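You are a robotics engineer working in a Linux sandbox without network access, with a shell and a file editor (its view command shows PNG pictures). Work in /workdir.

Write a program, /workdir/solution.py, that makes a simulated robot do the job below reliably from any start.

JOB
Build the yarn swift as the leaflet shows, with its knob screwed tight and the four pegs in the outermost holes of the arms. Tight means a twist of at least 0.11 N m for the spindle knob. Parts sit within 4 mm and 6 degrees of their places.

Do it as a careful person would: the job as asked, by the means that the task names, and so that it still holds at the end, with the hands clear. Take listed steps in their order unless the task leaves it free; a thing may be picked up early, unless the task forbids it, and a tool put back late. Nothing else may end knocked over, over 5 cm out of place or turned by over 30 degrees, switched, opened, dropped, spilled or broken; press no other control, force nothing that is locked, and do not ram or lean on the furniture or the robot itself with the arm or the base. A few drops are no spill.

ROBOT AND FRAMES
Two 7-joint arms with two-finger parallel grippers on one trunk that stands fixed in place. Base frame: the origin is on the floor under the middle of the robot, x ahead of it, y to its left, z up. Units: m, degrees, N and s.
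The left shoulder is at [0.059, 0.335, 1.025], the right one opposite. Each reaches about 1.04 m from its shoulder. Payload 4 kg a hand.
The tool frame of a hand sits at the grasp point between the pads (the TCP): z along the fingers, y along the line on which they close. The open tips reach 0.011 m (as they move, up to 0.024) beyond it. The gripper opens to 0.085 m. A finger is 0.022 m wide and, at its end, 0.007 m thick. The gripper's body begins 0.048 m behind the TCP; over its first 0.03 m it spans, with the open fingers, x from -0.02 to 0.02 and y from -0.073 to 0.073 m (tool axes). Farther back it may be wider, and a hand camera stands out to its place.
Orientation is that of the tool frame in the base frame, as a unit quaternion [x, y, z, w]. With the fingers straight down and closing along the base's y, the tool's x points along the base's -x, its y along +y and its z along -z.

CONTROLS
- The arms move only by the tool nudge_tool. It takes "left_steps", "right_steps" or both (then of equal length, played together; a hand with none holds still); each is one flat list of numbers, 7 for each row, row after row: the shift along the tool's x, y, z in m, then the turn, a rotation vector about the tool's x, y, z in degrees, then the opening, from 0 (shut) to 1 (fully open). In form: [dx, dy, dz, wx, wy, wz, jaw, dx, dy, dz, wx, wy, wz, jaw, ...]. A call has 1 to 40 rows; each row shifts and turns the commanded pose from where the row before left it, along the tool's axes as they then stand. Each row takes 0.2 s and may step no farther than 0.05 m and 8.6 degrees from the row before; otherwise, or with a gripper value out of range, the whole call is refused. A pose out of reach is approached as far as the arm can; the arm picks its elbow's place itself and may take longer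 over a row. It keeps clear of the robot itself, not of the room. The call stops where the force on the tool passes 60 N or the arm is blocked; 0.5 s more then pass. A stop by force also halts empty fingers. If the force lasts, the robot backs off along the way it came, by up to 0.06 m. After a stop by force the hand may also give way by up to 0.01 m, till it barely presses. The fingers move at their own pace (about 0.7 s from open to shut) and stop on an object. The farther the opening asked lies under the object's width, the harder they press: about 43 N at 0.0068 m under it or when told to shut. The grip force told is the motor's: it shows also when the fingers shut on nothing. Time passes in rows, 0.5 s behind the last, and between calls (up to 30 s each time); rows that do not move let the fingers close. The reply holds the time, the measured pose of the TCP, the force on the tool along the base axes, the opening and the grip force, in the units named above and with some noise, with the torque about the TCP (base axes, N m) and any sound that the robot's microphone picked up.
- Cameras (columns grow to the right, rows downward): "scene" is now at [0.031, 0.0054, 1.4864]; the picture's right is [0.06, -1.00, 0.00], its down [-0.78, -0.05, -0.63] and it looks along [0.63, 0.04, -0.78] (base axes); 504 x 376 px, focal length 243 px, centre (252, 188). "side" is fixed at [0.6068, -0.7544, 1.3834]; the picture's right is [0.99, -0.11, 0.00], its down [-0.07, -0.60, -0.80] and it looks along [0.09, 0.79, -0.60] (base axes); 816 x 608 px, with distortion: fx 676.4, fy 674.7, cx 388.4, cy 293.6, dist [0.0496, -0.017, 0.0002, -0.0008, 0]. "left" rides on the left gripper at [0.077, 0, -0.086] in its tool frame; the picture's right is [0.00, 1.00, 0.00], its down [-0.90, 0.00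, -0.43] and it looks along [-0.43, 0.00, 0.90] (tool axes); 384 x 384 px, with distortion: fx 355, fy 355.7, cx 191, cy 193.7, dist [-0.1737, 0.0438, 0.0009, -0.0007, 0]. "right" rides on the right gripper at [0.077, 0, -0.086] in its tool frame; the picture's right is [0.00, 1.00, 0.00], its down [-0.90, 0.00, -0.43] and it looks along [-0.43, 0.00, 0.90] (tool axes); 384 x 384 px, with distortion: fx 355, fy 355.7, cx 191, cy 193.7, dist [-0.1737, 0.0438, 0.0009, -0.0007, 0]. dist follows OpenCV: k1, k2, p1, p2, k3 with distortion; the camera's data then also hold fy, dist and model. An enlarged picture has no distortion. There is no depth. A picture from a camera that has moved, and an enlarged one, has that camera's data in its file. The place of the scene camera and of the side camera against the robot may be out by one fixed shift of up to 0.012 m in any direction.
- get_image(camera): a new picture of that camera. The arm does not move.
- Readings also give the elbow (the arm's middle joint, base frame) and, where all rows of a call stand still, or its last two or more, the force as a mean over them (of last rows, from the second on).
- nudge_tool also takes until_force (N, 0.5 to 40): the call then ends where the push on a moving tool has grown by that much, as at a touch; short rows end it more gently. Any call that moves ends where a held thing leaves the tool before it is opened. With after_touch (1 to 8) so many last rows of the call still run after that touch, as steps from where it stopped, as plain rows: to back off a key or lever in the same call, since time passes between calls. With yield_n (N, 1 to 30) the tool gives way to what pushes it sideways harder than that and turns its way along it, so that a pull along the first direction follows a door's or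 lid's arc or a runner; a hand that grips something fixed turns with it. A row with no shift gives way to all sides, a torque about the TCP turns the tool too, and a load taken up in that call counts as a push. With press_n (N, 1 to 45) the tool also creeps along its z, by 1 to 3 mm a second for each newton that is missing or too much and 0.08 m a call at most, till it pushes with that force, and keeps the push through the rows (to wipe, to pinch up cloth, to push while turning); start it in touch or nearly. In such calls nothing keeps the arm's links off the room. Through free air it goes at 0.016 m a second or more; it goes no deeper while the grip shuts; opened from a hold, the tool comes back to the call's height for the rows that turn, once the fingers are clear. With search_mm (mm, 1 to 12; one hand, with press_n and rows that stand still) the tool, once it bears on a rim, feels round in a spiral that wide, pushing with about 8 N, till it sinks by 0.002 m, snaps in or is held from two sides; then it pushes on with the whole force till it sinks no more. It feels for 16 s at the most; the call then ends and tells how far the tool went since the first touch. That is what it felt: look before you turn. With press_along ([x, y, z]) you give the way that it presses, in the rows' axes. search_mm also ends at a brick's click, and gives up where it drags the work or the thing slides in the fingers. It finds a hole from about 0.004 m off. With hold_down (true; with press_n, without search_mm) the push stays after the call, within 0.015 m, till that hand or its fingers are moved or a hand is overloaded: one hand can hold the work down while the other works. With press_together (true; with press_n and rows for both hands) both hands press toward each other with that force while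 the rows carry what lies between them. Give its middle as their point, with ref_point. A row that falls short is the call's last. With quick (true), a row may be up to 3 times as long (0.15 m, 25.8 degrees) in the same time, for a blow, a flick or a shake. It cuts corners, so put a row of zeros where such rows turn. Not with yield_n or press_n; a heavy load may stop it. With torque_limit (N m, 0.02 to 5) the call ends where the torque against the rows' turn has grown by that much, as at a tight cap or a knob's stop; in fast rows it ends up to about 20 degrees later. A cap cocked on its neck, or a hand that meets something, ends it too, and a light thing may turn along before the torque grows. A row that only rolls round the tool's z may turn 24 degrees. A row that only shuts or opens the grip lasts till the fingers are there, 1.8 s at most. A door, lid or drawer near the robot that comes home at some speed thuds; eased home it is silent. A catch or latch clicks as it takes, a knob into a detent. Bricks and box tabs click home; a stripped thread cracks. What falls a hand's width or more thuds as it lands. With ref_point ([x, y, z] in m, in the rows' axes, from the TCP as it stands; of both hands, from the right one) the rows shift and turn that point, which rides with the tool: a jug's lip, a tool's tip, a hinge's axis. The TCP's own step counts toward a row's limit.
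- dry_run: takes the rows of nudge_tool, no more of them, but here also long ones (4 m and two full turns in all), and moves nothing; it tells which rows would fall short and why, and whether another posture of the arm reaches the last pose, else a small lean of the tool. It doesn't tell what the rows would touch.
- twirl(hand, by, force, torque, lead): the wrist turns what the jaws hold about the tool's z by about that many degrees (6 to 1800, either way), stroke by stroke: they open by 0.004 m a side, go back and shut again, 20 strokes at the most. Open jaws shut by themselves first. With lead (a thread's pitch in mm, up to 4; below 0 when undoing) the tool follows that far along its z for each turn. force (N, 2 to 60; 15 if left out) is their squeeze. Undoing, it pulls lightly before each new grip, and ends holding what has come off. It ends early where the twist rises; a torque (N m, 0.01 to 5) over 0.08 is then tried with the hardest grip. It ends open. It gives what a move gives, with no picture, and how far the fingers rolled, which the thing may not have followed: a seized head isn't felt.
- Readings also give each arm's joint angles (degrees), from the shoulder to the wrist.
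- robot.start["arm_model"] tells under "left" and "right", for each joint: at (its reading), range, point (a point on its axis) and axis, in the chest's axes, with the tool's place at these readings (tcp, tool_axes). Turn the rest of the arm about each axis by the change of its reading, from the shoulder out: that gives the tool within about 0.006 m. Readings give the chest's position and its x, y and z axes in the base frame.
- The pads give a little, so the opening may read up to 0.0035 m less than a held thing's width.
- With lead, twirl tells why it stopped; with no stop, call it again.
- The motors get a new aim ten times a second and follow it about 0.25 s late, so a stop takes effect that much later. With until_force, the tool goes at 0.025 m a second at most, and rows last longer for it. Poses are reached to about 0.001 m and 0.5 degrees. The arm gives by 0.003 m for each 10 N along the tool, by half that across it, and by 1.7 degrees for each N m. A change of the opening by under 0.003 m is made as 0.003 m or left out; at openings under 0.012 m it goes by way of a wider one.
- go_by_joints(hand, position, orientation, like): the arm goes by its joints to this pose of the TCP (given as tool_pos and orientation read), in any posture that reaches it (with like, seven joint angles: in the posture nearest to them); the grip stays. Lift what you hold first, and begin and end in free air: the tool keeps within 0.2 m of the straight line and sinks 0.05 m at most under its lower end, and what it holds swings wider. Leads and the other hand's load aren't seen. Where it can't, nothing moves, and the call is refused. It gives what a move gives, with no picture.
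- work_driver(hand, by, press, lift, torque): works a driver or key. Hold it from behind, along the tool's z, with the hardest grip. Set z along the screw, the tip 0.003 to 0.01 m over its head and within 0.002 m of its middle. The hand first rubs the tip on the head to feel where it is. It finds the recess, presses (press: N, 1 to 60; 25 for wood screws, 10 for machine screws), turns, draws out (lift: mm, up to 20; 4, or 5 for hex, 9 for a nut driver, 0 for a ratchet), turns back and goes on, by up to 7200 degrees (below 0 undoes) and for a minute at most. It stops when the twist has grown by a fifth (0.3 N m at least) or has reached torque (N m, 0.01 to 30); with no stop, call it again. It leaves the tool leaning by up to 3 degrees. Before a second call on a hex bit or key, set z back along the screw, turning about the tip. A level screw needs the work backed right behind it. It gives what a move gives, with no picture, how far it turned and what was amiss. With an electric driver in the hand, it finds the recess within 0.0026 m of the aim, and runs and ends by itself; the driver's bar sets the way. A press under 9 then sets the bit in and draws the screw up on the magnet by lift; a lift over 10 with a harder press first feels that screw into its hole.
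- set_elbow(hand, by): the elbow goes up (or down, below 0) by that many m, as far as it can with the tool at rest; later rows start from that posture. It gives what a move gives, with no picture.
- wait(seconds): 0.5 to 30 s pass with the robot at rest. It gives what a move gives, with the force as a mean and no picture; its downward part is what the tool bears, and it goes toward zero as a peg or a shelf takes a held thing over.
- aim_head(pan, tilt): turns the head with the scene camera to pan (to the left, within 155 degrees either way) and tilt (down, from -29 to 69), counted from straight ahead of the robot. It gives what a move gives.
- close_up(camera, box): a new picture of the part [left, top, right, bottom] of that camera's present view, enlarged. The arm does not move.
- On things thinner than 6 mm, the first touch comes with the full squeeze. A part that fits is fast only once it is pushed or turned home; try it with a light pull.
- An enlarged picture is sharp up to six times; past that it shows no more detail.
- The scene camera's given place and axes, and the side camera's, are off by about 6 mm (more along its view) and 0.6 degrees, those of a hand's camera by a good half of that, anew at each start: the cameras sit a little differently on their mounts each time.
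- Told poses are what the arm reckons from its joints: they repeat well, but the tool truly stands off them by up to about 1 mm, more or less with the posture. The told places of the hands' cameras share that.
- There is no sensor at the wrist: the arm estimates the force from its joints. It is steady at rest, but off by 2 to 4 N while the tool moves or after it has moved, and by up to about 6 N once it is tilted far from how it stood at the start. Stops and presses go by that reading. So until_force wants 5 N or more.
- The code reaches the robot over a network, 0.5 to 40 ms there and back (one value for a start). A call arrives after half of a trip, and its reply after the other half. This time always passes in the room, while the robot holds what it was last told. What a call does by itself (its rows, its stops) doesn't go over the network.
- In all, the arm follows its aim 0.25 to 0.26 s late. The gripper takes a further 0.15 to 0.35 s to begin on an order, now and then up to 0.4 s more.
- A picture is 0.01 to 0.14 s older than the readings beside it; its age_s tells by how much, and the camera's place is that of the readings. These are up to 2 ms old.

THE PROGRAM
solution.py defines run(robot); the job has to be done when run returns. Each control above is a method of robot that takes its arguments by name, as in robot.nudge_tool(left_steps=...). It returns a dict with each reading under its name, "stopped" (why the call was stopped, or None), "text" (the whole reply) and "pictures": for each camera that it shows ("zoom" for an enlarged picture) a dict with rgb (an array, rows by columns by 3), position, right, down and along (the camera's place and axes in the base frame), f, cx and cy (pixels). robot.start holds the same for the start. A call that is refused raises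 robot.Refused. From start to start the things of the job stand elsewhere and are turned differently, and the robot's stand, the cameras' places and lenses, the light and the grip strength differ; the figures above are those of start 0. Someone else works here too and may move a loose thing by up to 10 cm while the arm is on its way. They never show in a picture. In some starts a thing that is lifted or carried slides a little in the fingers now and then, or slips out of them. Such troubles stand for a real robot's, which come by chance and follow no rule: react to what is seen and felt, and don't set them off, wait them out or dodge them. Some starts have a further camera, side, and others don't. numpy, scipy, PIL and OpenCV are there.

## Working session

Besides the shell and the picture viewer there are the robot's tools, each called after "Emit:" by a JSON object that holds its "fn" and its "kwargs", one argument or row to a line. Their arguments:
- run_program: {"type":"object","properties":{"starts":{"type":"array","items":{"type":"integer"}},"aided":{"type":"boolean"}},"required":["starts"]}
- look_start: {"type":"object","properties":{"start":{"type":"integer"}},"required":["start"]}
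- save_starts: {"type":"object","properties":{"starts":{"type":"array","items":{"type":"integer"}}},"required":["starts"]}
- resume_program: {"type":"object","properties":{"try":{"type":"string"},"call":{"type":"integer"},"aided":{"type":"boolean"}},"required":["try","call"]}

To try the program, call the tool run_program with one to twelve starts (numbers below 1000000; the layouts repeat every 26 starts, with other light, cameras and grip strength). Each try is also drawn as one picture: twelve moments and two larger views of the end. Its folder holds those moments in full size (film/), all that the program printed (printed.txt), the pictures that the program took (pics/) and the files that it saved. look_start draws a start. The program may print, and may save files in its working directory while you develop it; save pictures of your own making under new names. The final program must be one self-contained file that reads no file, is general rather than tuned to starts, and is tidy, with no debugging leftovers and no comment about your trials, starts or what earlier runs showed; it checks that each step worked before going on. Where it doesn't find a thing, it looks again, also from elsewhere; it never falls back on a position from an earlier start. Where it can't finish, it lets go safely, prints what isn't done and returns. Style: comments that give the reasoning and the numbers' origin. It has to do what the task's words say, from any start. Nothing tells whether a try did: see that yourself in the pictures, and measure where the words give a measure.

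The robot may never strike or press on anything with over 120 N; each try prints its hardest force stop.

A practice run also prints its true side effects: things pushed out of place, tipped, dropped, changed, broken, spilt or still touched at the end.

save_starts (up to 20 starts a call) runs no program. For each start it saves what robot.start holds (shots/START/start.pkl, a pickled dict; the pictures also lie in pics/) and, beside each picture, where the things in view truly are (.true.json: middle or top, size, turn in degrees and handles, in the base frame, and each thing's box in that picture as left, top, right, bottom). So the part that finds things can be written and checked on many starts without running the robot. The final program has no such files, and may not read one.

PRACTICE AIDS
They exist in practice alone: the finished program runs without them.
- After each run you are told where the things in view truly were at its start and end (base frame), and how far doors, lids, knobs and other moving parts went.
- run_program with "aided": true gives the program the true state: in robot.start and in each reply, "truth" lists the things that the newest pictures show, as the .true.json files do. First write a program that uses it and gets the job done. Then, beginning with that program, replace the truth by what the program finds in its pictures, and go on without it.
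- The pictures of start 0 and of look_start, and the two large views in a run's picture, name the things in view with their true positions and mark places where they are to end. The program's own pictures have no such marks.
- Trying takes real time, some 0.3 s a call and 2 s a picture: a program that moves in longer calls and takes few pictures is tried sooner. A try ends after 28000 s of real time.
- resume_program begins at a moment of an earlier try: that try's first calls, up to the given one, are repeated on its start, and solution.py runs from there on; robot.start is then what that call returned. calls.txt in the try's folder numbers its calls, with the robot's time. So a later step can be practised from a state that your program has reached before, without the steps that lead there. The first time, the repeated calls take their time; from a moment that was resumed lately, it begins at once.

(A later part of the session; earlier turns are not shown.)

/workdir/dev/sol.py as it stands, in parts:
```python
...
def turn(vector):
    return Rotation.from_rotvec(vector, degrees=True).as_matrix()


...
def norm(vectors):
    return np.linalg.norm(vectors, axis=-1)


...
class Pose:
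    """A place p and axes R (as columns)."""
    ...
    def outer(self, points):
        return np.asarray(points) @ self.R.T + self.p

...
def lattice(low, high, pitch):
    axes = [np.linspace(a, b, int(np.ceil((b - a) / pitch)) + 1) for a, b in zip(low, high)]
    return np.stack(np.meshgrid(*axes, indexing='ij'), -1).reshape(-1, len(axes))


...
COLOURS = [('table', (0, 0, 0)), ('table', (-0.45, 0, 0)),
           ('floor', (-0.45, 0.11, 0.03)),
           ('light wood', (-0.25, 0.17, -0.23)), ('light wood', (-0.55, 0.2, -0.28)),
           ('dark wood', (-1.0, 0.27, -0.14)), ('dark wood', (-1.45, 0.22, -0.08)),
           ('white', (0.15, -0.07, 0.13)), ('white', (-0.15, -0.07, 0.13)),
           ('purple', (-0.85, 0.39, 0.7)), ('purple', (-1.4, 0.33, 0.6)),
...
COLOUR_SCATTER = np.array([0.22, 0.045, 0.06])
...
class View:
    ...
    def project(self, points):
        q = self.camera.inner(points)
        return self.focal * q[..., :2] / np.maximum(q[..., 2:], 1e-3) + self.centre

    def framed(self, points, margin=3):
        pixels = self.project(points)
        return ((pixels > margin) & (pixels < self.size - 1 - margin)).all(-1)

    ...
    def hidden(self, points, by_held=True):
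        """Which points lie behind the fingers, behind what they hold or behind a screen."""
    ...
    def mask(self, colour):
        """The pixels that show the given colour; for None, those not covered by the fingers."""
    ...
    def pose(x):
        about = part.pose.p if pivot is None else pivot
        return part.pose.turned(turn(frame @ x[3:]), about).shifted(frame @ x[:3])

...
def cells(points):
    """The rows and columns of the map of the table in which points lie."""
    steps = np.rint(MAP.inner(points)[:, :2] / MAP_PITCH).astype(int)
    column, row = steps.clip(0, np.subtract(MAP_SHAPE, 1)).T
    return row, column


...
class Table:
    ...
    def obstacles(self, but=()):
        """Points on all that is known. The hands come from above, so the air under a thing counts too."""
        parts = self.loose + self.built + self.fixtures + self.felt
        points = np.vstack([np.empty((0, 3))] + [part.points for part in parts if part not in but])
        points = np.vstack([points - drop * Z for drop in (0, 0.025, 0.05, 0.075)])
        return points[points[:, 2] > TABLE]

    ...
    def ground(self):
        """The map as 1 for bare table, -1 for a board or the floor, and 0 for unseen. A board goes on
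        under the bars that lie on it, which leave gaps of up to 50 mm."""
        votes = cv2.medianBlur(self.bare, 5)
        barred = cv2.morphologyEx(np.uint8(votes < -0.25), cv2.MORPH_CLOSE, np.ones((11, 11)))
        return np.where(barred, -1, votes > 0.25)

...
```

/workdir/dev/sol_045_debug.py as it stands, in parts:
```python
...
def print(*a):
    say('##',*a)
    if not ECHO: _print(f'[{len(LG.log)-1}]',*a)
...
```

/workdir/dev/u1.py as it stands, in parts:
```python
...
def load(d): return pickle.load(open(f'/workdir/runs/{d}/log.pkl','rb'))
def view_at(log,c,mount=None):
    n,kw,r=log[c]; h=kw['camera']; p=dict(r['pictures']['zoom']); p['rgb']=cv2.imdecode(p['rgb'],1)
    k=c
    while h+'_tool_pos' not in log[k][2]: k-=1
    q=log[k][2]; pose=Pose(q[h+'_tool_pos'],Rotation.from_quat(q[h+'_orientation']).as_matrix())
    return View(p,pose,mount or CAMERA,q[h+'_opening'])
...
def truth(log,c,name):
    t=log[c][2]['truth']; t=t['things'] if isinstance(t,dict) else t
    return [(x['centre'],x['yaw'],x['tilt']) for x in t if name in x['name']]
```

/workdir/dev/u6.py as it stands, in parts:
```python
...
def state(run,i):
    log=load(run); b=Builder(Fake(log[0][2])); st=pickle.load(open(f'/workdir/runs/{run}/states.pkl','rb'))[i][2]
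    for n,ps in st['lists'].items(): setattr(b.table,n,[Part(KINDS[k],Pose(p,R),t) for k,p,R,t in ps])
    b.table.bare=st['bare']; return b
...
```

Emit:
{"fn": "run_program", "kwargs": {
  "starts": [70],
  "aided": true
}}

```text
start 70: the program ran to its end; ended at 134 s after 126 calls; force stops 0; side effects: none; picture: runs/054_start70/film.png
truly, at the start (base frame, m): spindle foot middle [0.712, 0.071, 0.789], turned -179.0 degrees; cross foot middle [0.713, 0.227, 0.758], turned -178.0 degrees; spindle spacer middle [0.566, -0.342, 0.759], turned -78.0 degrees; nylon washer middle [0.735, -0.335, 0.757], turned -90.0 degrees; nylon washer middle [0.795, -0.335, 0.757], turned -90.0 degrees; swift arm middle [0.705, 0.3, 0.755], turned 0.0 degrees; swift arm middle [0.705, 0.366, 0.755], turned 0.0 degrees; yarn peg middle [0.615, -0.255, 0.792], turned -90.0 degrees; yarn peg middle [0.672, -0.255, 0.792], turned -90.0 degrees; yarn peg middle [0.729, -0.255, 0.792], turned -90.0 degrees; yarn peg middle [0.786, -0.255, 0.792], turned -90.0 degrees; spindle knob middle [0.684, -0.343, 0.757], turned 73.0 degrees; arm board middle [0.705, 0.3, 0.743], turned -90.0 degrees
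truly, at the end (base frame, m): spindle foot middle [0.712, 0.071, 0.789], turned -179.0 degrees; cross foot middle [0.713, 0.227, 0.758], turned -178.0 degrees; spindle spacer middle [0.566, -0.342, 0.759], turned -78.0 degrees; nylon washer middle [0.735, -0.335, 0.757], turned -90.0 degrees; nylon washer middle [0.795, -0.335, 0.757], turned -90.0 degrees; swift arm middle [0.705, 0.3, 0.755], turned 0.0 degrees; swift arm middle [0.705, 0.366, 0.755], turned 0.0 degrees; yarn peg middle [0.615, -0.255, 0.792], turned -90.0 degrees; yarn peg middle [0.672, -0.255, 0.792], turned -90.0 degrees; yarn peg middle [0.729, -0.255, 0.792], turned -90.0 degrees; yarn peg middle [0.786, -0.255, 0.792], turned -90.0 degrees; spindle knob middle [0.684, -0.343, 0.757], turned 73.0 degrees; arm board middle [0.705, 0.3, 0.743], turned -90.0 degrees; peg board middle [0.7, -0.295, 0.751], turned -90.0 degrees
[47] spindle foot: there is no room on the table
[53] spindle foot: there is no room on the table
[57] spindle foot: there is no room on the table
[61] spindle foot: there is no room on the table
[65] spindle foot: there is no room on the table
[69] spindle foot: there is no room on the table
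[73] spindle foot: there is no room on the table
[77] spindle foot: there is no room on the table
[81] spindle foot: there is no room on the table
[85] spindle foot: there is no room on the table
[89] spindle foot: there is no room on the table
[93] spindle foot: there is no room on the table
[97] spindle foot: there is no room on the table
[101] spindle foot: there is no room on the table
[105] spindle foot: there is no room on the table
[109] spindle foot: there is no room on the table
[113] spindle foot: there is no room on the table
[117] spindle foot: there is no room on the table
[121] spindle foot: there is no room on the table
[125] spindle foot: there is no room on the table
[125] Gave up at: spindle foot. Not built in: 1 x spindle foot, 1 x cross foot, 2 x arm, 1 x spacer, 2 x washer, 1 x knob, 4 x peg.
calls 127 clock 134.5 cpu 21
```

```bash
cd /workdir; head -30 runs/054_start70/detail.txt; cat > dev/w1.py <<'E'
from u6 import *
import sys
run=sys.argv[1]
b=state(run,1); T=b.table
print([(p.kind.name,(p.pose.p*1000).round(),round(p.tilt)) for p in T.loose+T.fixtures])
g=T.ground(); im=np.dstack([(g<0)*200,(g>0)*200,(g==0)*80]).astype(np.uint8)[...,::-1].copy()
r,c=cells(T.obstacles()); im[r,c]=(255,255,255)
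ims=[cv2.resize(im.transpose(1,0,2)[::-1,::-1],None,fx=3,fy=3,interpolation=0)]
log=load(run); row=[];row2=[]
pal={'table':(0,200,0),'floor':(0,0,255),'light wood':(0,255,255),'dark wood':(0,60,120),'white':(255,255,255),'purple':(255,0,255),'board':(255,0,0),'black':(0,0,0)}
for c,(n,kw,r) in enumerate(log[:48]):
    if n=='close_up' and kw['box']==[0,0,384,384]:
        v=view_at(log,c); v.mask(None); print(c,v.white,v.camera.p)
        L=np.array([pal[n] for n,_ in COLOURS],np.uint8)[v.labels]*v.free[...,None]
        row.append(cv2.resize(v.rgb.astype(np.uint8)[...,::-1],(300,300))); row2.append(cv2.resize(L.astype(np.uint8),(300,300)))
o=np.vstack([np.hstack(row),np.hstack(row2)]); a=ims[0]; a=np.pad(a,((0,0),(0,max(o.shape[1]-a.shape[1],0)),(0,0)))[:,:o.shape[1]]
cv2.imwrite('/workdir/pics/m.png',np.vstack([o,a]))
E
python3 dev/w1.py 054_start70
```

```text
[0 0s] >>>> step 0 first look resume at 0
[8 22s]   mount True [ 4.7   0.44 -3.  ]
[14 28s]   mount True [-2.99  0.14  3.81]
[22 32s]   stock crov714,221(0.71) armv704,366 arm704,299
[27 37s]   stock spi711,70 crov714,221(0.28) armv704,366 arm705,301
[36 50s]   stock spi711,70(0.30) crov714,221(0.28) armv704,366 arm705,301 peg728,-255 peg786,-255 peg614,-256 peg671,-256
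[41 57s]   stock spi711,70(0.30) crov714,221(0.28) armv704,366 arm705,301 spa562,-342(0.65) was734,-336 was794,-336 kno684,-342 peg614,-254 peg672,-255 peg729,-255 peg786,-255
[41 57s] >>>> step 1 spindle foot resume at 40
[47 64s]   stock spi710,71 crov714,221(0.28) armv704,366 arm705,301 spa562,-342(0.65) was734,-336 was794,-336 kno684,-342 peg614,-254 peg672,-255 peg729,-255 peg786,-255
[47 64s] ## spindle foot: there is no room on the table
[47 64s]   swift
[53 69s]   stock spi711,72 crov714,221(0.28) armv704,366 arm705,301 spa562,-342(0.65) was734,-336 was794,-336 kno684,-342 peg614,-254 peg672,-255 peg729,-255 peg786,-255
[53 69s] ## spindle foot: there is no room on the table
[53 69s]   swift
[57 73s]   stock spi710,71 crov714,221(0.28) armv704,366 arm705,301 spa562,-342(0.65) was734,-336 was794,-336 kno684,-342 peg614,-254 peg672,-255 peg729,-255 peg786,-255
[57 73s] ## spindle foot: there is no room on the table
[57 73s]   swift
[61 76s]   stock spi711,72 crov714,221(0.28) armv704,366 arm705,301 spa562,-342(0.65) was734,-336 was794,-336 kno684,-342 peg614,-254 peg672,-255 peg729,-255 peg786,-255
[61 76s] ## spindle foot: there is no room on the table
[61 76s]   swift
[65 79s]   stock spi710,72 crov714,221(0.28) armv704,366 arm705,301 spa562,-342(0.65) was734,-336 was794,-336 kno684,-342 peg614,-254 peg672,-255 peg729,-255 peg786,-255
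[65 79s] ## spindle foot: there is no room on the table
[65 79s]   swift
[69 83s]   stock spi711,72 crov714,221(0.28) armv704,366 arm705,301 spa562,-342(0.65) was734,-336 was794,-336 kno684,-342 peg614,-254 peg672,-255 peg729,-255 peg786,-255
[69 83s] ## spindle foot: there is no room on the table
[69 83s]   swift
[73 86s]   stock spi710,71 crov714,221(0.28) armv704,366 arm705,301 spa562,-342(0.65) was734,-336 was794,-336 kno684,-342 peg614,-254 peg672,-255 peg729,-255 peg786,-255
[73 86s] ## spindle foot: there is no room on the table
[73 86s]   swift
[77 90s]   stock spi711,72 crov714,221(0.28) armv704,366 arm705,301 spa562,-342(0.65) was734,-336 was794,-336 kno684,-342 peg614,-254 peg672,-255 peg729,-255 peg786,-255
[('spindle foot', array([711.,  70., 752.]), 0), ('cross foot', array([714., 221., 746.]), 0), ('arm', array([704., 366., 758.]), 0), ('arm', array([705., 301., 754.]), 0), ('spacer', array([ 562., -342.,  755.]), 0), ('washer', array([ 734., -336.,  758.]), 0), ('washer', array([ 794., -336.,  758.]), 0), ('knob', array([ 684., -342.,  751.]), 0), ('peg', array([ 614., -254.,  796.]), 0), ('peg', array([ 672., -255.,  797.]), 0), ('peg', array([ 729., -255.,  797.]), 0), ('peg', array([ 786., -255.,  798.]), 0), ('peg rack', array([ 700., -255.,  754.]), 0)]
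19 [ 5.43  0.05 -0.14] [0.64 0.38 1.14]
25 [ 5.23  0.09 -0.21] [0.64 0.12 1.14]
35 [ 5.27  0.03 -0.17] [ 0.64 -0.1   1.14]
41 [ 5.2   0.04 -0.19] [ 0.64 -0.36  1.14]
46 [ 5.23  0.02 -0.16] [ 0.71 -0.02  1.14]
```

View /workdir/pics/m.png

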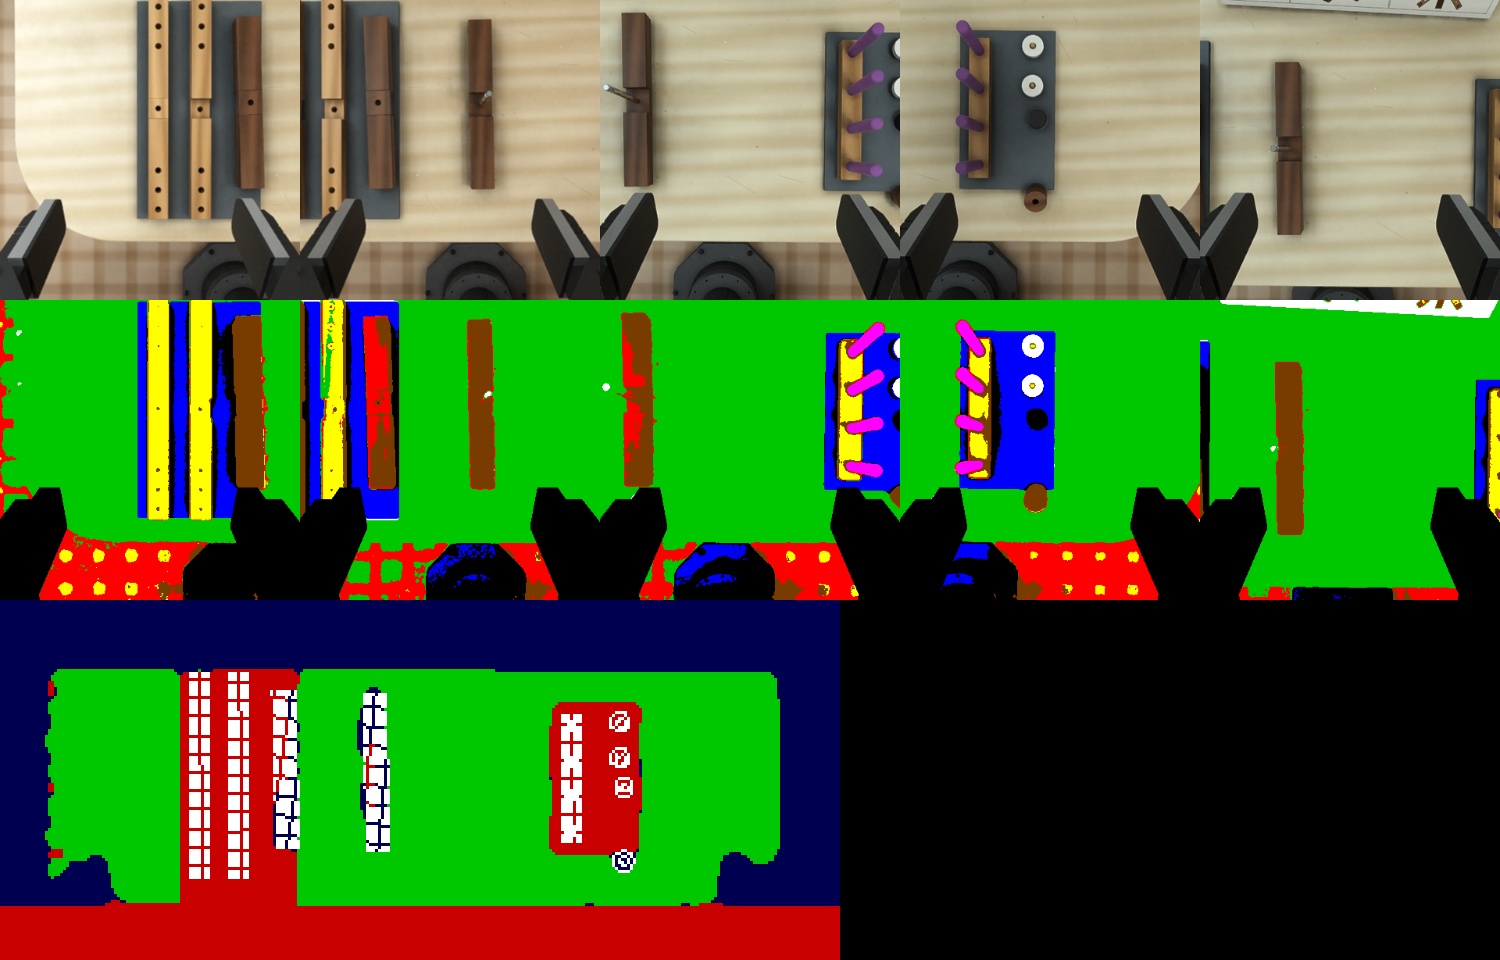

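```bash
cd /workdir; ls runs | sed 's/_.*//' | sort | uniq -c | tr '\n' ' '; ls runs/*/log.pkl | wc -l; cat > dev/w2.py <<'E'
from u1 import *
import glob
log=load('054_start70')
for c in (19,25,35,46):
    v=view_at(log,c); v.mask(None)
    r,g,b=np.log(cv2.GaussianBlur(v.rgb,(0,0),.7)+4).transpose(2,0,1); t=np.dstack([g,r-g,b-g])-v.white
    for name,z in(('spindle foot',.764),('cross foot',.770)):
        for cen,yaw,_ in truth(log,c,name):
            pts=Pose([cen[0],cen[1],z],turn(yaw*Z)).outer(lattice([-.12,-.01,0],[.12,.01,0],.004)); pts=pts[v.framed(pts)&~v.hidden(pts)]
            if len(pts)<50: continue
            co,ro=np.rint(v.project(pts)).astype(int).T; q=t[ro,co]
            print(c,name,np.percentile(q,[10,50,90],axis=0).T.round(2).tolist(),np.bincount(v.labels[ro,co],minlength=13))
    m=(v.labels==2)&v.free; m[:310]=0
    if m.sum()>100: print(c,'floor',np.percentile(t[m],[10,50,90],axis=0).T.round(2).tolist())
E
python3 dev/w2.py
```

```text
      1 003       1 004       1 005       1 006       1 007       1 008       1 009       1 010       1 011       1 012      10 013       1 014       1 015       1 016       1 017       1 018       1 019       3 020       6 021       1 022       1 023       3 024       1 025       1 026       1 027       1 028       1 029       1 030       1 031       4 032      12 033       1 034       1 035       1 036       8 037       6 038       1 039       1 040       1 041       1 042      12 043      10 044      12 045       1 046       1 047       1 048       1 049       1 050       1 051       1 052      12 053       1 054 91
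19 cross foot [[-1.23, -1.09, -0.97], [0.28, 0.3, 0.33], [-0.24, -0.21, -0.18]] [  0   0   0   0   0 365   1   0   0   0   0   0   0]
19 floor [[-0.69, -0.51, -0.36], [0.07, 0.1, 0.13], [-0.11, -0.07, -0.04]]
25 spindle foot [[-1.19, -1.02, -0.89], [0.23, 0.27, 0.29], [-0.18, -0.14, -0.1]] [  0   3   2   0   0 336  23   0   2   0   0   0   0]
25 cross foot [[-0.88, -0.75, -0.68], [0.13, 0.18, 0.21], [-0.07, -0.03, 0.03]] [  0   0 221   0   0 137   7   0   0   0   0   0   1]
25 floor [[-0.81, -0.51, -0.38], [0.06, 0.09, 0.13], [-0.08, -0.04, -0.0]]
35 spindle foot [[-1.13, -0.97, -0.84], [0.13, 0.18, 0.23], [-0.08, -0.02, 0.02]] [  0   0 121   0   0 122 123   0   0   0   0   0   0]
35 floor [[-0.76, -0.53, -0.39], [0.08, 0.1, 0.13], [-0.09, -0.05, -0.02]]
46 spindle foot [[-1.21, -1.03, -0.91], [0.2, 0.25, 0.28], [-0.15, -0.12, -0.06]] [  0   0   1   0   0 286  79   0   0   0   0   0   0]
46 floor [[-0.78, -0.55, -0.42], [0.07, 0.1, 0.13], [-0.09, -0.05, -0.01]]
```

```bash
cd /workdir; cat > dev/w3.py <<'E'
from u1 import *
import glob,sol
out=[]
for f in sorted(glob.glob('/workdir/runs/0[2-5]*/log.pkl')):
    d=f.split('/')[-2]
    if d[:3] not in('021','024','032','033','037','038','043','044','045','054'): continue
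    try: log=load(d)
    except Exception as e: continue
    n_=0
    for c,(n,kw,r) in enumerate(log[:400]):
        if n=='close_up' and kw['box']==[0,0,384,384] and 'truth' in r:
            v=view_at(log,c)
            if v.camera.p[2]<1.12: continue
            n_+=1
            if n_>9: break
            v.mask(None); r_,g,b=np.log(cv2.GaussianBlur(v.rgb,(0,0),.7)+4).transpose(2,0,1); t=np.dstack([g,r_-g,b-g])-v.white
            def take(name,pts):
                pts=pts[v.framed(pts)]
                if len(pts)<60: return
                co,ro=np.rint(v.project(pts)).astype(int).T; k=v.free[ro,co]
                if k.sum()>60: out.append((d,c,name,t[ro,co][k].astype(np.float16)))
            for name,dz,L in(('spindle foot',-.025,.12),('cross foot',.012,.12),('swift arm',.009,.16)):
                for cen,yaw,tilt in truth(log,c,name):
                    if tilt<3 or tilt>177: take(name,Pose(np.array(cen)+dz*Z,turn(yaw*Z)).outer(lattice([-L,-.009,0],[L,.009,0],.004)))
            take('floor',lattice([.42,-.7,.74],[.485,.7,.74],.004))
            take('all',lattice([.52,-.45,.74],[.88,.45,.74],.004))
pickle.dump(out,open('/workdir/dev/tones.pkl','wb')); print(len(out))
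E
time python3 dev/w3.py; cat > dev/w4.py <<'E'
from u1 import *
out=pickle.load(open('/workdir/dev/tones.pkl','rb'))
def lab(t,C): return np.array([n for n,_ in C])[np.argmin([norm((t.astype(float)-c)/COLOUR_SCATTER) for _,c in C],0)]
for nm,C in(('now',COLOURS),('sheen',COLOURS+[('dark wood',(-0.85,0.18,-0.03))]),('sheen2',COLOURS+[('dark wood',(-0.9,0.17,-0.01))])):
    print(nm)
    for name,col in(('spindle foot','dark wood'),('cross foot','dark wood'),('swift arm','light wood'),('swift arm','dark wood'),('floor','dark wood'),('all','dark wood'),('all','floor')):
        s=np.array([np.mean(lab(t,C)==col) for d,c,n,t in out if n==name]); print('  ',name,col,len(s),np.percentile(s,[0,1,3,10,50,90,97,100]).round(2))
E
python3 dev/w4.py
```

```text
2180
now
   spindle foot dark wood 376 [0.63 0.76 0.87 0.94 0.99 1.   1.   1.  ]
   cross foot dark wood 263 [0.36 0.38 0.69 0.94 1.   1.   1.   1.  ]
   swift arm light wood 425 [0.59 0.65 0.76 0.91 0.97 0.99 1.   1.  ]
   swift arm dark wood 425 [0.   0.   0.   0.01 0.02 0.05 0.06 0.18]
   floor dark wood 558 [0.   0.   0.   0.01 0.03 0.06 0.09 0.19]
   all dark wood 558 [0.02 0.02 0.03 0.03 0.09 0.15 0.16 0.17]
   all floor 558 [0.   0.   0.   0.01 0.01 0.02 0.05 0.22]
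sheen
   spindle foot dark wood 376 [0.63 0.79 0.9  0.95 0.99 1.   1.   1.  ]
   cross foot dark wood 263 [0.88 0.92 0.97 0.99 1.   1.   1.   1.  ]
   swift arm light wood 425 [0.59 0.65 0.75 0.91 0.97 0.99 1.   1.  ]
   swift arm dark wood 425 [0.   0.   0.   0.01 0.02 0.06 0.08 0.19]
   floor dark wood 558 [0.   0.03 0.04 0.06 0.13 0.19 0.24 0.37]
   all dark wood 558 [0.03 0.03 0.03 0.04 0.1  0.16 0.17 0.19]
   all floor 558 [0.   0.   0.   0.   0.   0.01 0.03 0.21]
sheen2
   spindle foot dark wood 376 [0.64 0.79 0.9  0.96 0.99 1.   1.   1.  ]
   cross foot dark wood 263 [0.88 0.93 0.98 0.99 1.   1.   1.   1.  ]
   swift arm light wood 425 [0.59 0.65 0.76 0.91 0.97 0.99 1.   1.  ]
   swift arm dark wood 425 [0.   0.   0.   0.01 0.02 0.06 0.09 0.2 ]
   floor dark wood 558 [0.   0.03 0.04 0.05 0.11 0.16 0.2  0.26]
   all dark wood 558 [0.02 0.03 0.03 0.04 0.1  0.16 0.17 0.19]
   all floor 558 [0.   0.   0.   0.   0.   0.01 0.03 0.21]
real	1m52.344s
user	3m24.477s
sys	0m4.762s
```

```bash
cd /workdir; grep -n -B14 -A8 "no room on the table" runs/045_start53/detail.txt | cut -c1-260; grep -l "no room on the table" runs/*/printed.txt; cat runs/053_start*/printed.txt | sort | uniq -c
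```

```text
1-[0 0s] >>>> step 0 first look resume at 0
2-[8 22s]   mount True [ 0.91 -1.04 -1.76]
3-[14 28s]   mount True [ 1.88  1.77 -2.7 ]
4-[22 32s]   stock crov690,226(0.72) armv698,358 arm695,291
5-[28 38s]   stock spi682,73 crov692,225(0.72) arm695,292 armv698,358
6-[36 50s]   stock spi682,73(0.36) crov692,225(0.72) arm695,292 armv698,358 was740,-337 kno540,-329 peg621,-258 peg736,-259 peg679,-259 peg792,-259
7-[41 57s]   stock spi682,73(0.36) crov692,225(0.72) arm695,292 armv698,358 spa533,-235 was739,-339 was801,-339 kno538,-328 peg621,-256 peg679,-256 peg736,-257 peg793,-258
8-[41 57s] >>>> step 1 spindle foot resume at 40
9-[47 64s]   stock spi683,74 crov692,225(0.72) arm695,292 armv698,358 spa533,-235 was739,-339 was801,-339 kno538,-328 peg621,-256 peg679,-256 peg736,-257 peg793,-258
10:[47 64s] ## spindle foot: there is no room on the table
11-[47 64s]   swift
12-[53 70s]   stock spi683,73 crov692,225(0.72) arm695,292 armv698,358 spa533,-235 was739,-339 was801,-339 kno538,-328 peg621,-256 peg679,-256 peg736,-257 peg793,-258
13-[55 74s]   plan spindle foot [682.7  73.4 748.1] tilt 0.0 q 0.92 yaw 153.0 | err [-0.3  0.4 -3.9] tilt 0 yaw -27.0 ('left', -27, 25, np.float64(0.056), '->', -90, 25)
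14-[64 85s]   plan spindle foot [682.8  73.4 751.4] tilt 0.0 q 0.93 yaw 153.0 | err [-0.2  0.4 -0.6] tilt 0 yaw -27.0 ('left', -27, 25, np.float64(0.056), '->', -90, 25)
15-[67 94s]   feel True [ 0.   0.2 -0.2] F [-1.6, 0.5, 2.2]
16-[71 98s]   hold spindle foot [683.3  72.7 791.8] tilt 0.1 q 0.80 yaw 153.0 | err [ 0.3  0.7 -0.2] tilt 0 yaw -27.0 in hand [40.83  0.03 42.58]
17-[75 103s]   hold spindle foot [634.9 -30.5 781.6] tilt 0.4 q 0.88 yaw 90.0 | err [-0.1  0.5 -0.4] tilt 0 yaw -90.0 in hand [41.23  0.04 42.64]
18-[77 106s]   feel True [0.  0.4 0. ] F [-1.5, 2.3, 1.4]
runs/045_start53/printed.txt
runs/053_start70/printed.txt
runs/054_start70/printed.txt
      1 Gave up at: spindle foot. Not built in: 1 x spindle foot, 1 x cross foot, 2 x arm, 1 x spacer, 2 x washer, 1 x knob, 4 x peg.
     11 The swift is built.
      1 peg: it slipped out of the fingers
      1 spacer: it is no longer where it was
     20 spindle foot: there is no room on the table
```

```bash
cd /workdir; cat src/a_parts.py; cat dev/ed.py; cat dev/drop.py dev/rnd.py dev/cfg.py
```

```text
"""Builds the yarn swift in the order of its leaflet.

Spindle foot, cross foot, spacer, washer, arm with its notch up, arm with its notch down, washer,
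knob, four pegs. Every part goes through the same round: find it by its colour from above, fit a
model of its edges to closer pictures, grip it where the hand has room, measure how it lies in the
fingers, and measure its place on the swift with the same camera, so that the camera's errors
cancel. Lengths are in metres and angles in degrees.
"""
import functools
import itertools

import cv2
import numpy as np
from scipy.spatial.transform import Rotation

X, Y, Z = np.eye(3)
TABLE = 0.74    # the height of the table top, measured by touch
BOARD = 0.006    # thickness of the two boards that the parts are laid out on


class Trouble(Exception):
    """A step did not work out; it may be tried again."""


class FellShort(Trouble):
    """An arm has come to the end of a joint's range on its way."""


class Lost(Trouble):
    """A part has not been found anywhere on the table."""


# ---------------------------------------------------------------------------------- geometry

def turn(vector):
    return Rotation.from_rotvec(vector, degrees=True).as_matrix()


def turn_vector(matrix):
    return Rotation.from_matrix(matrix).as_rotvec(degrees=True)


def norm(vectors):
    return np.linalg.norm(vectors, axis=-1)


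def unit(vectors):
    return vectors / (norm(vectors)[..., None] + 1e-12)


def wrap(angle, period):
    return (angle + period / 2) % period - period / 2


def bearing(vector):
    return np.degrees(np.arctan2(vector[1], vector[0]))


def heading(angle):
    return turn(angle * Z) @ X


def between(a, b):
    """The shortest turn that takes direction a to direction b."""
    axis = np.cross(a, b)
    return turn(unit(axis) * np.degrees(np.arctan2(norm(axis), a @ b)))


def tool_axes(azimuth, lean):
    """Fingers down, the camera's side facing azimuth, the fingertips leaning that way by lean."""
    return turn(azimuth * Z) @ turn(-lean * Y) @ np.diag([1.0, -1.0, -1.0])


class Pose:
    """A place p and axes R (as columns)."""

    def __init__(self, p, R=np.eye(3)):
        self.p, self.R = np.array(p, float), R

    def __mul__(self, other):
        return Pose(self.outer(other.p), self.R @ other.R)

    def inverse(self):
        return Pose(-self.p @ self.R, self.R.T)

    def outer(self, points):
        return np.asarray(points) @ self.R.T + self.p

    def inner(self, points):
        return (np.asarray(points) - self.p) @ self.R

    def shifted(self, by):
        return Pose(self.p + by, self.R)

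    def turned(self, matrix, about):
        return Pose(about + matrix @ (self.p - about), matrix @ self.R)


def blend(a, b, share):
    """The pose part of the way from a to b."""
    return Pose(a.p + share * (b.p - a.p), a.R @ turn(share * turn_vector(a.R.T @ b.R)))


def lattice(low, high, pitch):
    axes = [np.linspace(a, b, int(np.ceil((b - a) / pitch)) + 1) for a, b in zip(low, high)]
    return np.stack(np.meshgrid(*axes, indexing='ij'), -1).reshape(-1, len(axes))


# ------------------------------------------------------------------------------ edge models
# An edge sample is a row: point (3), tangent (3), whether it shows (0 or 1), and which side is
# the brighter one (+1 or -1, or 0 where that depends on the background).

def line(a, b, count, shows=True, side=0):
    a, b = np.array(a, float), np.array(b, float)
    points = a + (np.arange(count)[:, None] + 0.5) / count * (b - a)
    return np.column_stack([points, np.tile([*unit(b - a), shows, side], (count, 1))])


def spokes(count):
    angles = (np.arange(count) + 0.5) * 2 * np.pi / count
    return np.column_stack([np.cos(angles), np.sin(angles), np.zeros(count)])


def circle(centre, radius, count, shows=True):
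    out = spokes(count)
    return np.column_stack([centre + radius * out, np.cross(Z, out), np.ones(count) * shows,
                            np.zeros(count)])


def rim(eye, height, up, radius, fillet, count):
    """The rim at the upper (up = 1) or lower end of a cylinder round the z axis.

    A sharp rim shows unless both of its faces look away. A rounded one shows only as an outline,
    which lies one fillet radius off the fillet's centre line, square to the line of sight.
    """
    out = spokes(count)
    edges = circle((height - up * fillet) * Z, radius - fillet, count)
    sight = eye - edges[:, :3]
    cap, wall = up * sight[:, 2] > 0, (sight * out).sum(1) > fillet
    edges[:, 6] = cap != wall if fillet else cap | wall
    across = unit(np.cross(edges[:, 3:6], sight))
    edges[:, :3] += fillet * across * np.sign(across @ (up * Z) + (across * out).sum(1))[:, None]
    return edges


def bore(eye, x, low, high, radius, count):
    """Both mouths of a hole along z; the far one as far as it shows through the near one."""
    near, far = (high, low) if eye[2] > low else (low, high)
    mouth, back = circle([x, 0, near], radius, count), circle([x, 0, far], radius, count)
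    through = back[:, :3] + (eye - back[:, :3]) * (near - far) / (eye[2] - far)
    back[:, 6] = norm(through[:, :2] - [x, 0]) < radius
    mouth[:, 6] = not low < eye[2] < high
    return np.vstack([mouth, back])


def flanks(eye, low, high, radius, count):
    """The two straight outlines of a cylinder round the z axis."""
    distance = max(norm(eye[:2]), radius)
    half = np.degrees(np.arccos(radius / distance))
    feet = [radius * heading(bearing(eye) + s * half) for s in (1, -1)]
    return np.vstack([line(f + low * Z, f + high * Z, count, half > 20) for f in feet])


def placed(edges, pose):
    return np.column_stack([pose.outer(edges[:, :3]), edges[:, 3:6] @ pose.R.T, edges[:, 6:]])


# ------------------------------------------------------------------------------------ parts
# The sizes are those of the kit, measured in close pictures and by the gripper's opening.

class Bar:
    """A wooden bar: x along it, z toward the open side of the half lap in its middle."""
    tenon = 0.0

    def __init__(self, name, colour, length, width, height, holes=()):
        self.name, self.colour, self.holes = name, colour, holes
        self.length, self.width, self.height = length, width, height
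        self.half = np.array([length, width, height]) / 2
        self.body = lattice(-self.half, self.half, 0.006)

    def edges(self, eye):
        a, b, c = self.half
        up = 1 if eye[2] > 0 else -1
        edges = []
        for s in (1, -1):
            # Where a side face is in sight, the outline is that face's far edge.
            level = -up if s * eye[1] > b else up
            for end in (1, -1):
                edges.append(line([end * (b + 0.002), s * b, level * c],
                                  [end * (a - 0.002), s * b, level * c], int(a / 0.005)))
            middle = min(level * c, 0)
            edges.append(line([0.003 - b, s * b, middle], [b - 0.003, s * b, middle], 6))
            level = -up if s * eye[0] > a else up
            edges.append(line([s * a, 0.003 - b, level * c], [s * a, b - 0.003, level * c], 10))
            # The lap's shoulder, or the seam behind it: both are darker toward the middle.
            lap = s * (b + 0.0005)
            edges.append(line([lap, 0.003 - b, up * c], [lap, b - 0.003, up * c], 10 + 4 * up,
                              side=-s * up))
        for x in self.holes:    # a peg's hole of 10 mm, or the spindle's of 9.4 mm in the lap
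            edges.append(bore(eye, x, -c, c, 0.005, 16) if x else bore(eye, x, -c, 0, 0.0047, 32))
        return np.vstack(edges)


class Round:
    """A turned part: z along its axis, upward as it is built in."""

    def __init__(self, name, colour, width, height, bore=0.0, fillet=0.0, tenon=0.0):
        self.name, self.colour, self.width, self.height = name, colour, width, height
        self.bore, self.fillet, self.tenon = bore, fillet, tenon
        self.half = np.array([width, width, height]) / 2
        levels = lattice([-height / 2], [height / 2], 0.006) * Z
        disc = np.vstack([spokes(20), spokes(8) / 2, 0 * Z]) * width / 2
        self.body = (levels[:, None] + disc).reshape(-1, 3)

    def edges(self, eye):
        radius, _, c = self.half
        edges = [rim(eye, c, 1, radius, self.fillet, 48), rim(eye, -c, -1, radius, 0, 48),
                 flanks(eye, -c, c - self.fillet, radius, int(self.height / 0.004))]
        if self.bore:    # its mouths are chamfered by 0.6 mm
            edges += [bore(eye, 0, 0.0006 - c, c - 0.0006, self.bore, 20),
                      circle(np.sign(eye[2]) * c * Z, self.bore + 0.0006, 20, abs(eye[2]) > c)]
        if self.tenon:    # from steeply above, the shoulder hides it
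            edges.append(flanks(eye, 0.002 - c - self.tenon, -c - 0.004, 0.0045, 12))
            edges[-1][:, 6] *= eye[2] < 0.8 * norm(eye[:2])
        return np.vstack(edges)


class Tip:
    """The spindle's end: a flat of 6.2 mm, chamfered out to the 8 mm thread."""

    @staticmethod
    def edges(eye):
        return np.vstack([circle(0 * Z, 0.0031, 32), rim(eye, -0.002, 1, 0.004, 0.0002, 32)])


class Mouth:
    """The hole in the knob's underside."""

    @staticmethod
    def edges(_):
        return circle(0 * Z, 0.0046, 32)


FOOT = Bar('spindle foot', 'dark wood', 0.26, 0.036, 0.024)
CROSS = Bar('cross foot', 'dark wood', 0.26, 0.036, 0.024, holes=(0,))
ARM = Bar('arm', 'light wood', 0.34, 0.030, 0.018,
          holes=(0, 0.095, -0.095, 0.125, -0.125, 0.155, -0.155))
RACK = Bar('peg rack', 'light wood', 0.21, 0.030, 0.017)
UNSEEN = Bar('whatever a fingertip has met', None, 0.022, 0.007, 0.002)
SPACER = Round('spacer', 'dark wood', 0.034, 0.030, bore=0.0046)
WASHER = Round('washer', 'white', 0.032, 0.006, bore=0.0046)
KNOB = Round('knob', 'black', 0.030, 0.022, fillet=0.004)
PEG = Round('peg', 'purple', 0.016, 0.0755, fillet=0.0025, tenon=0.0145)
SPINDLE = 0.086    # the spindle's tip over the middle of its foot
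KIT = {FOOT: 1, CROSS: 1, ARM: 2, SPACER: 1, WASHER: 2, KNOB: 1, PEG: 4}
FOOT.body = np.vstack([FOOT.body, lattice([-0.003, -0.003, 0], [0.003, 0.003, SPINDLE], 0.006)])
PEG.body = np.vstack([PEG.body, lattice([-0.003, -0.003, -0.052], [0.003, 0.003, -0.041], 0.006)])


class Part:
    """A part as last seen. Its trust is the share of its edges that the picture bore out."""

    def __init__(self, kind, pose, trust=1.0):
        self.kind, self.pose, self.trust = kind, pose, trust

    @property
    def points(self):
        return self.pose.outer(self.kind.body)

    @property
    def yaw(self):
        return bearing(self.pose.R[:, 0])

    @property
    def flipped(self):
        return isinstance(self.kind, Bar) and self.pose.R[2, 2] < 0

    @property
    def tilt(self):
        return np.degrees(np.arccos(min(abs(self.pose.R[2, 2]), 1)))

    @property
    def girth(self):
        """Of a part given in the tool frame: how far it keeps the fingers apart."""
        return self.kind.height if abs(self.pose.R[1, 2]) > 0.7 else self.kind.width

    def gap(self, other):
        return norm(self.points[:, None] - other.points).min()

    def levelled(self):
        """The same, but level and on the table where it is within the error of measuring from that."""
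        axis, pose = self.pose.R[:, 2], self.pose
        level = between(axis, unit(axis * (Z if self.tilt < 45 else X + Y)))
        if norm(turn_vector(level)) < min(6, np.degrees(0.003 / self.kind.half.max())):
            pose = pose.turned(level, pose.p)
        gap = pose.outer(self.kind.body)[:, 2].min() - TABLE
        return Part(self.kind, pose.shifted(-gap * Z * (abs(gap) < 0.002)), self.trust)


# ---------------------------------------------------------------------------------- gripper

CAMERA = Pose([0.077, 0, -0.086], turn(-25.5 * Y) @ turn(90 * Z))    # as stated, in the tool frame
WIDEST = 0.085
LET_GO = 0.016    # by how much the fingers open to let go of a part


def reach(opening):
    """How far the fingertips stand out beyond the TCP. They swing on links of 57 mm."""
    return 0.024 - 0.0572 + np.sqrt(0.0572 ** 2 - (opening / 2 - 0.006) ** 2)


def finger_boxes(opening):
    """Pad, its backing and the links of both fingers, as (low corner, high corner)."""
    w, e = opening / 2, reach(opening)
    one = np.array([[[-0.011, w, e - 0.0375], [0.011, w + 0.007, e]],
                    [[-0.011, w + 0.004, e - 0.0375], [0.011, w + 0.014, e - 0.009]],
                    [[-0.02, w, e - 0.075], [0.02, w + 0.031, e - 0.036]]])
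    return np.vstack([one, np.sort(one * [1, -1, 1], axis=1)])


# The gripper's body, the wrist with the box on its back, and the camera.
BODY_BOXES = np.array([[[-0.02, -0.073, -0.078], [0.02, 0.073, -0.048]],
                       [[-0.04, -0.066, -0.10], [0.04, 0.066, -0.07]],
                       [[-0.065, -0.05, -0.30], [0.06, 0.05, -0.10]],
                       [[0.05, -0.024, -0.125], [0.10, 0.024, -0.075]]])


def gripper_boxes(*openings):
    return np.vstack([*map(finger_boxes, openings), BODY_BOXES])


def lowest(tool, boxes):
    """The height of the lowest corner of boxes that ride on the tool."""
    return tool.p[2] + (boxes * tool.R[2]).min(1).sum(1).min()


def clearance(frame, boxes, points):
    """How near boxes that ride on a frame come to the points."""
    q = frame.inner(points)
    q = q[norm(q - q.clip(boxes.min((0, 1)), boxes.max((0, 1)))) < 0.03]
    return norm(q - q.clip(boxes[:, :1], boxes[:, 1:])).min(initial=0.03)


def pad_edges(opening):
    """What the hand's own camera sees of the pads: the grey side of each, and its far outline."""
    e = reach(opening)
    root, tip = e - 0.0375, e - 0.0037    # the rounded corners hide the last 3.7 mm
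    edges = []
    for s in (1, -1):
        face, inner, outer = s * (opening / 2 + np.array([0, 0.00155, 0.0066]))
        a, b = inner + s * 0.0008, outer - s * 0.0008
        edges += [line([0.011, inner, e - 0.007], [0.011, inner, root + 0.002], 20, side=s),
                  line([0.011, outer, e - 0.02], [0.011, outer, root + 0.004], 10, side=-s),
                  line([0.011, a, tip], [0.011, b, tip], 12),
                  line([0.011, a, root], [0.011, b, root], 8, side=s),
                  line([-0.011, face, e - 0.007], [-0.011, face, root + 0.001], 20, side=-s),
                  line([-0.011, face + s * 0.0005, root], [-0.011, face + s * 0.003, root], 8,
                       side=-s)]
    return np.vstack(edges)
def sub(f,a,b):
    s=open(f).read(); assert s.count(a)==1,(f,a,s.count(a)); open(f,'w').write(s.replace(a,b))
def span(f,a,b,new):
    s=open(f).read(); assert s.count(a)==1,(f,a,s.count(a)); i=s.index(a); j=s.index(b,i+1) if b else len(s); open(f,'w').write(s[:i]+new+s[j:])
A,B,C,D,E,F=['/workdir/src/'+n for n in ('a_parts.py','b_vision.py','c_hand.py','d_table.py','e_handler.py','f_builder.py')]
# development only: drops parts on purpose while they are carried
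DROP={}; SEED=0; LAST_STEP=99; _rng=None; _armed=[None]
_pick=Builder.pick
def pick(b,part,seat,choices):
    global _rng
    _rng=_rng or np.random.default_rng(SEED)
    plan=DROP.get(part.kind.name,[])
    _armed[0]=plan[0] if plan else None
    try: return _pick(b,part,seat,choices)
    finally: _armed[0]=None
Builder.pick=pick
_goal=[None]; _travel=Builder.travel
def travel(b,h,goal,*a):
    if h.held and _armed[0] is not None and _goal[0] is None:
        share=DROP[h.held.kind.name].pop(0)
        if share>0: _goal[0]=(goal.p,(1-share)*norm((goal.p-h.aim.p)[:2]))
        else: _armed[0]=None
    return _travel(b,h,goal,*a)
Builder.travel=travel
_move=Hand.move
def move(h,*way,step=0.035,**o):
    if h.held and _goal[0] is not None:
        rows=h.rows(way,step,7); ks=[i for i,(r,a) in enumerate(rows) if norm((a.p-_goal[0][0])[:2])<_goal[0][1]]
        if ks:
            k=ks[0]; _goal[0]=None; _armed[0]=None
            rows=[(r[:6]+[0.0 if i<k else (h.held.girth+.008)/WIDEST],a) for i,(r,a) in enumerate(rows[:k+3])]
            for f in range(0,len(rows),40): h.call('nudge_tool',**h.steps(rows[f:f+40]))
            print('DROPPED at',rows[min(k,len(rows)-1)][1].p); h.exact=False
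            h.read(h.call('nudge_tool',**h.steps([([0]*7,None)])))
            return
    return _move(h,*way,step=step,**o)
Hand.move=move
_stack=Builder.stack
def stack(b,kind,*a):
    how=DROP.pop('lay '+kind.name,None)
    if how:
        tilt,yaw=(180,0) if how[0]<0 else (90,360*how[0]); R=turn(yaw*Z)@turn(tilt*Y)
        part=b.locate(kind,False,0); keep=GRIPS[kind]; GRIPS[kind]=ALL_GRIPS[kind]
        try:
            seat=Pose(b.free_seats(part)[0].p*(X+Y)+(TABLE-(kind.body@R.T)[:,2].min())*Z,R)
            laid=b.put_down(b.fetch(part,seat),seat); b.table.loose.remove(laid); print('LAID',kind.name,seat.p,tilt,yaw)
        finally: GRIPS[kind]=keep
        raise Trouble('laid')
    return _stack(b,kind,*a)
Builder.stack=stack
_persist2=Builder.persist
def persist(b,name,step):
    if _count[0]>LAST_STEP: raise Trouble('end of test')
    return _persist2(b,name,step)
Builder.persist=persist
_fetch=Builder.fetch
def fetch(b,part,seat):
    if part.pose.R[2,2]<.99 and isinstance(part.kind,Round): print('  fetch',versus(part),'yaw %.0f'%bearing(part.pose.R[:,2]))
    return _fetch(b,part,seat)
Builder.fetch=fetch
_set_peg=Builder.set_peg
def set_peg(b,arm,end,attempt):
    r=_set_peg(b,arm,end,attempt)
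    if DROP.get('throw') and len(b.table.pegs)>=2+(SEED//3)%2:
        share=DROP.pop('throw')[0]; peg=max(b.table.pegs,key=lambda p:p.pose.p[0]+.1*p.pose.p[1])
        ready=b.straddle(peg,peg.pose,UPRIGHT_GRIPS[PEG],b.table.obstacles(but=b.table.built))
        if ready:
            h=ready[0]; h.clamp(PEG.width); h.back_out(); h.move(h.aim.shifted(.035*heading(360*share))); h.grip(.04); h.rise(.06); print('THROWN',h.pose.p)
    return r
Builder.set_peg=set_peg
after(Builder,'move_neighbour',lambda r,b,p:say('  neighbour',r))
_set_peg2=Builder.set_peg
def set_peg(b,arm,end,attempt):
    if DROP.get('topple') and len(b.table.pegs)>=1+(SEED//5)%3:
        share=DROP.pop('topple')[0]; part=b.locate(PEG,False,0); g=np.random.default_rng(SEED)
        for _ in range(200):
            s=g.choice([-1,1]); seat=Pose([g.uniform(.8,.85),g.uniform(-.17,.12),TABLE+.053],turn((90*s+g.uniform(-25,25))*Z)@turn(12*Y))
            if min(Part(PEG,seat).gap(o) for o in b.table.built+b.table.fixtures)>.04 and (h:=b.pick(part,seat,UPRIGHT_GRIPS[PEG])):
                b.table.loose.remove(b.put_down(h,seat)); print('TOPPLED',seat.p); raise Trouble('toppled')
    return _set_peg2(b,arm,end,attempt)
Builder.set_peg=set_peg
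# development only: which parts are dropped, by start
_run3=run
def run(robot):
    global DROP,SEED
    SEED=int(abs(robot.start['right_tool_pos'][0]*1e4+robot.start['left_tool_pos'][1]*1e5))%100000; g=np.random.default_rng(SEED)
    DROP={k:[float(g.uniform(.05,.95)) if x>0 else x for x in v] for k,v in PLANS[SEED%len(PLANS)].items()}
    _print('drops',{k:np.round(v,2).tolist() for k,v in DROP.items()}); _run3(robot)
LAST_STEP=99; PLANS=[{'topple':[1]},{'peg':[0,1,0,1]},{'topple':[1],'washer':[0,1]},{'throw':[1]},{'peg':[0,0,1,1],'knob':[1]}]
```

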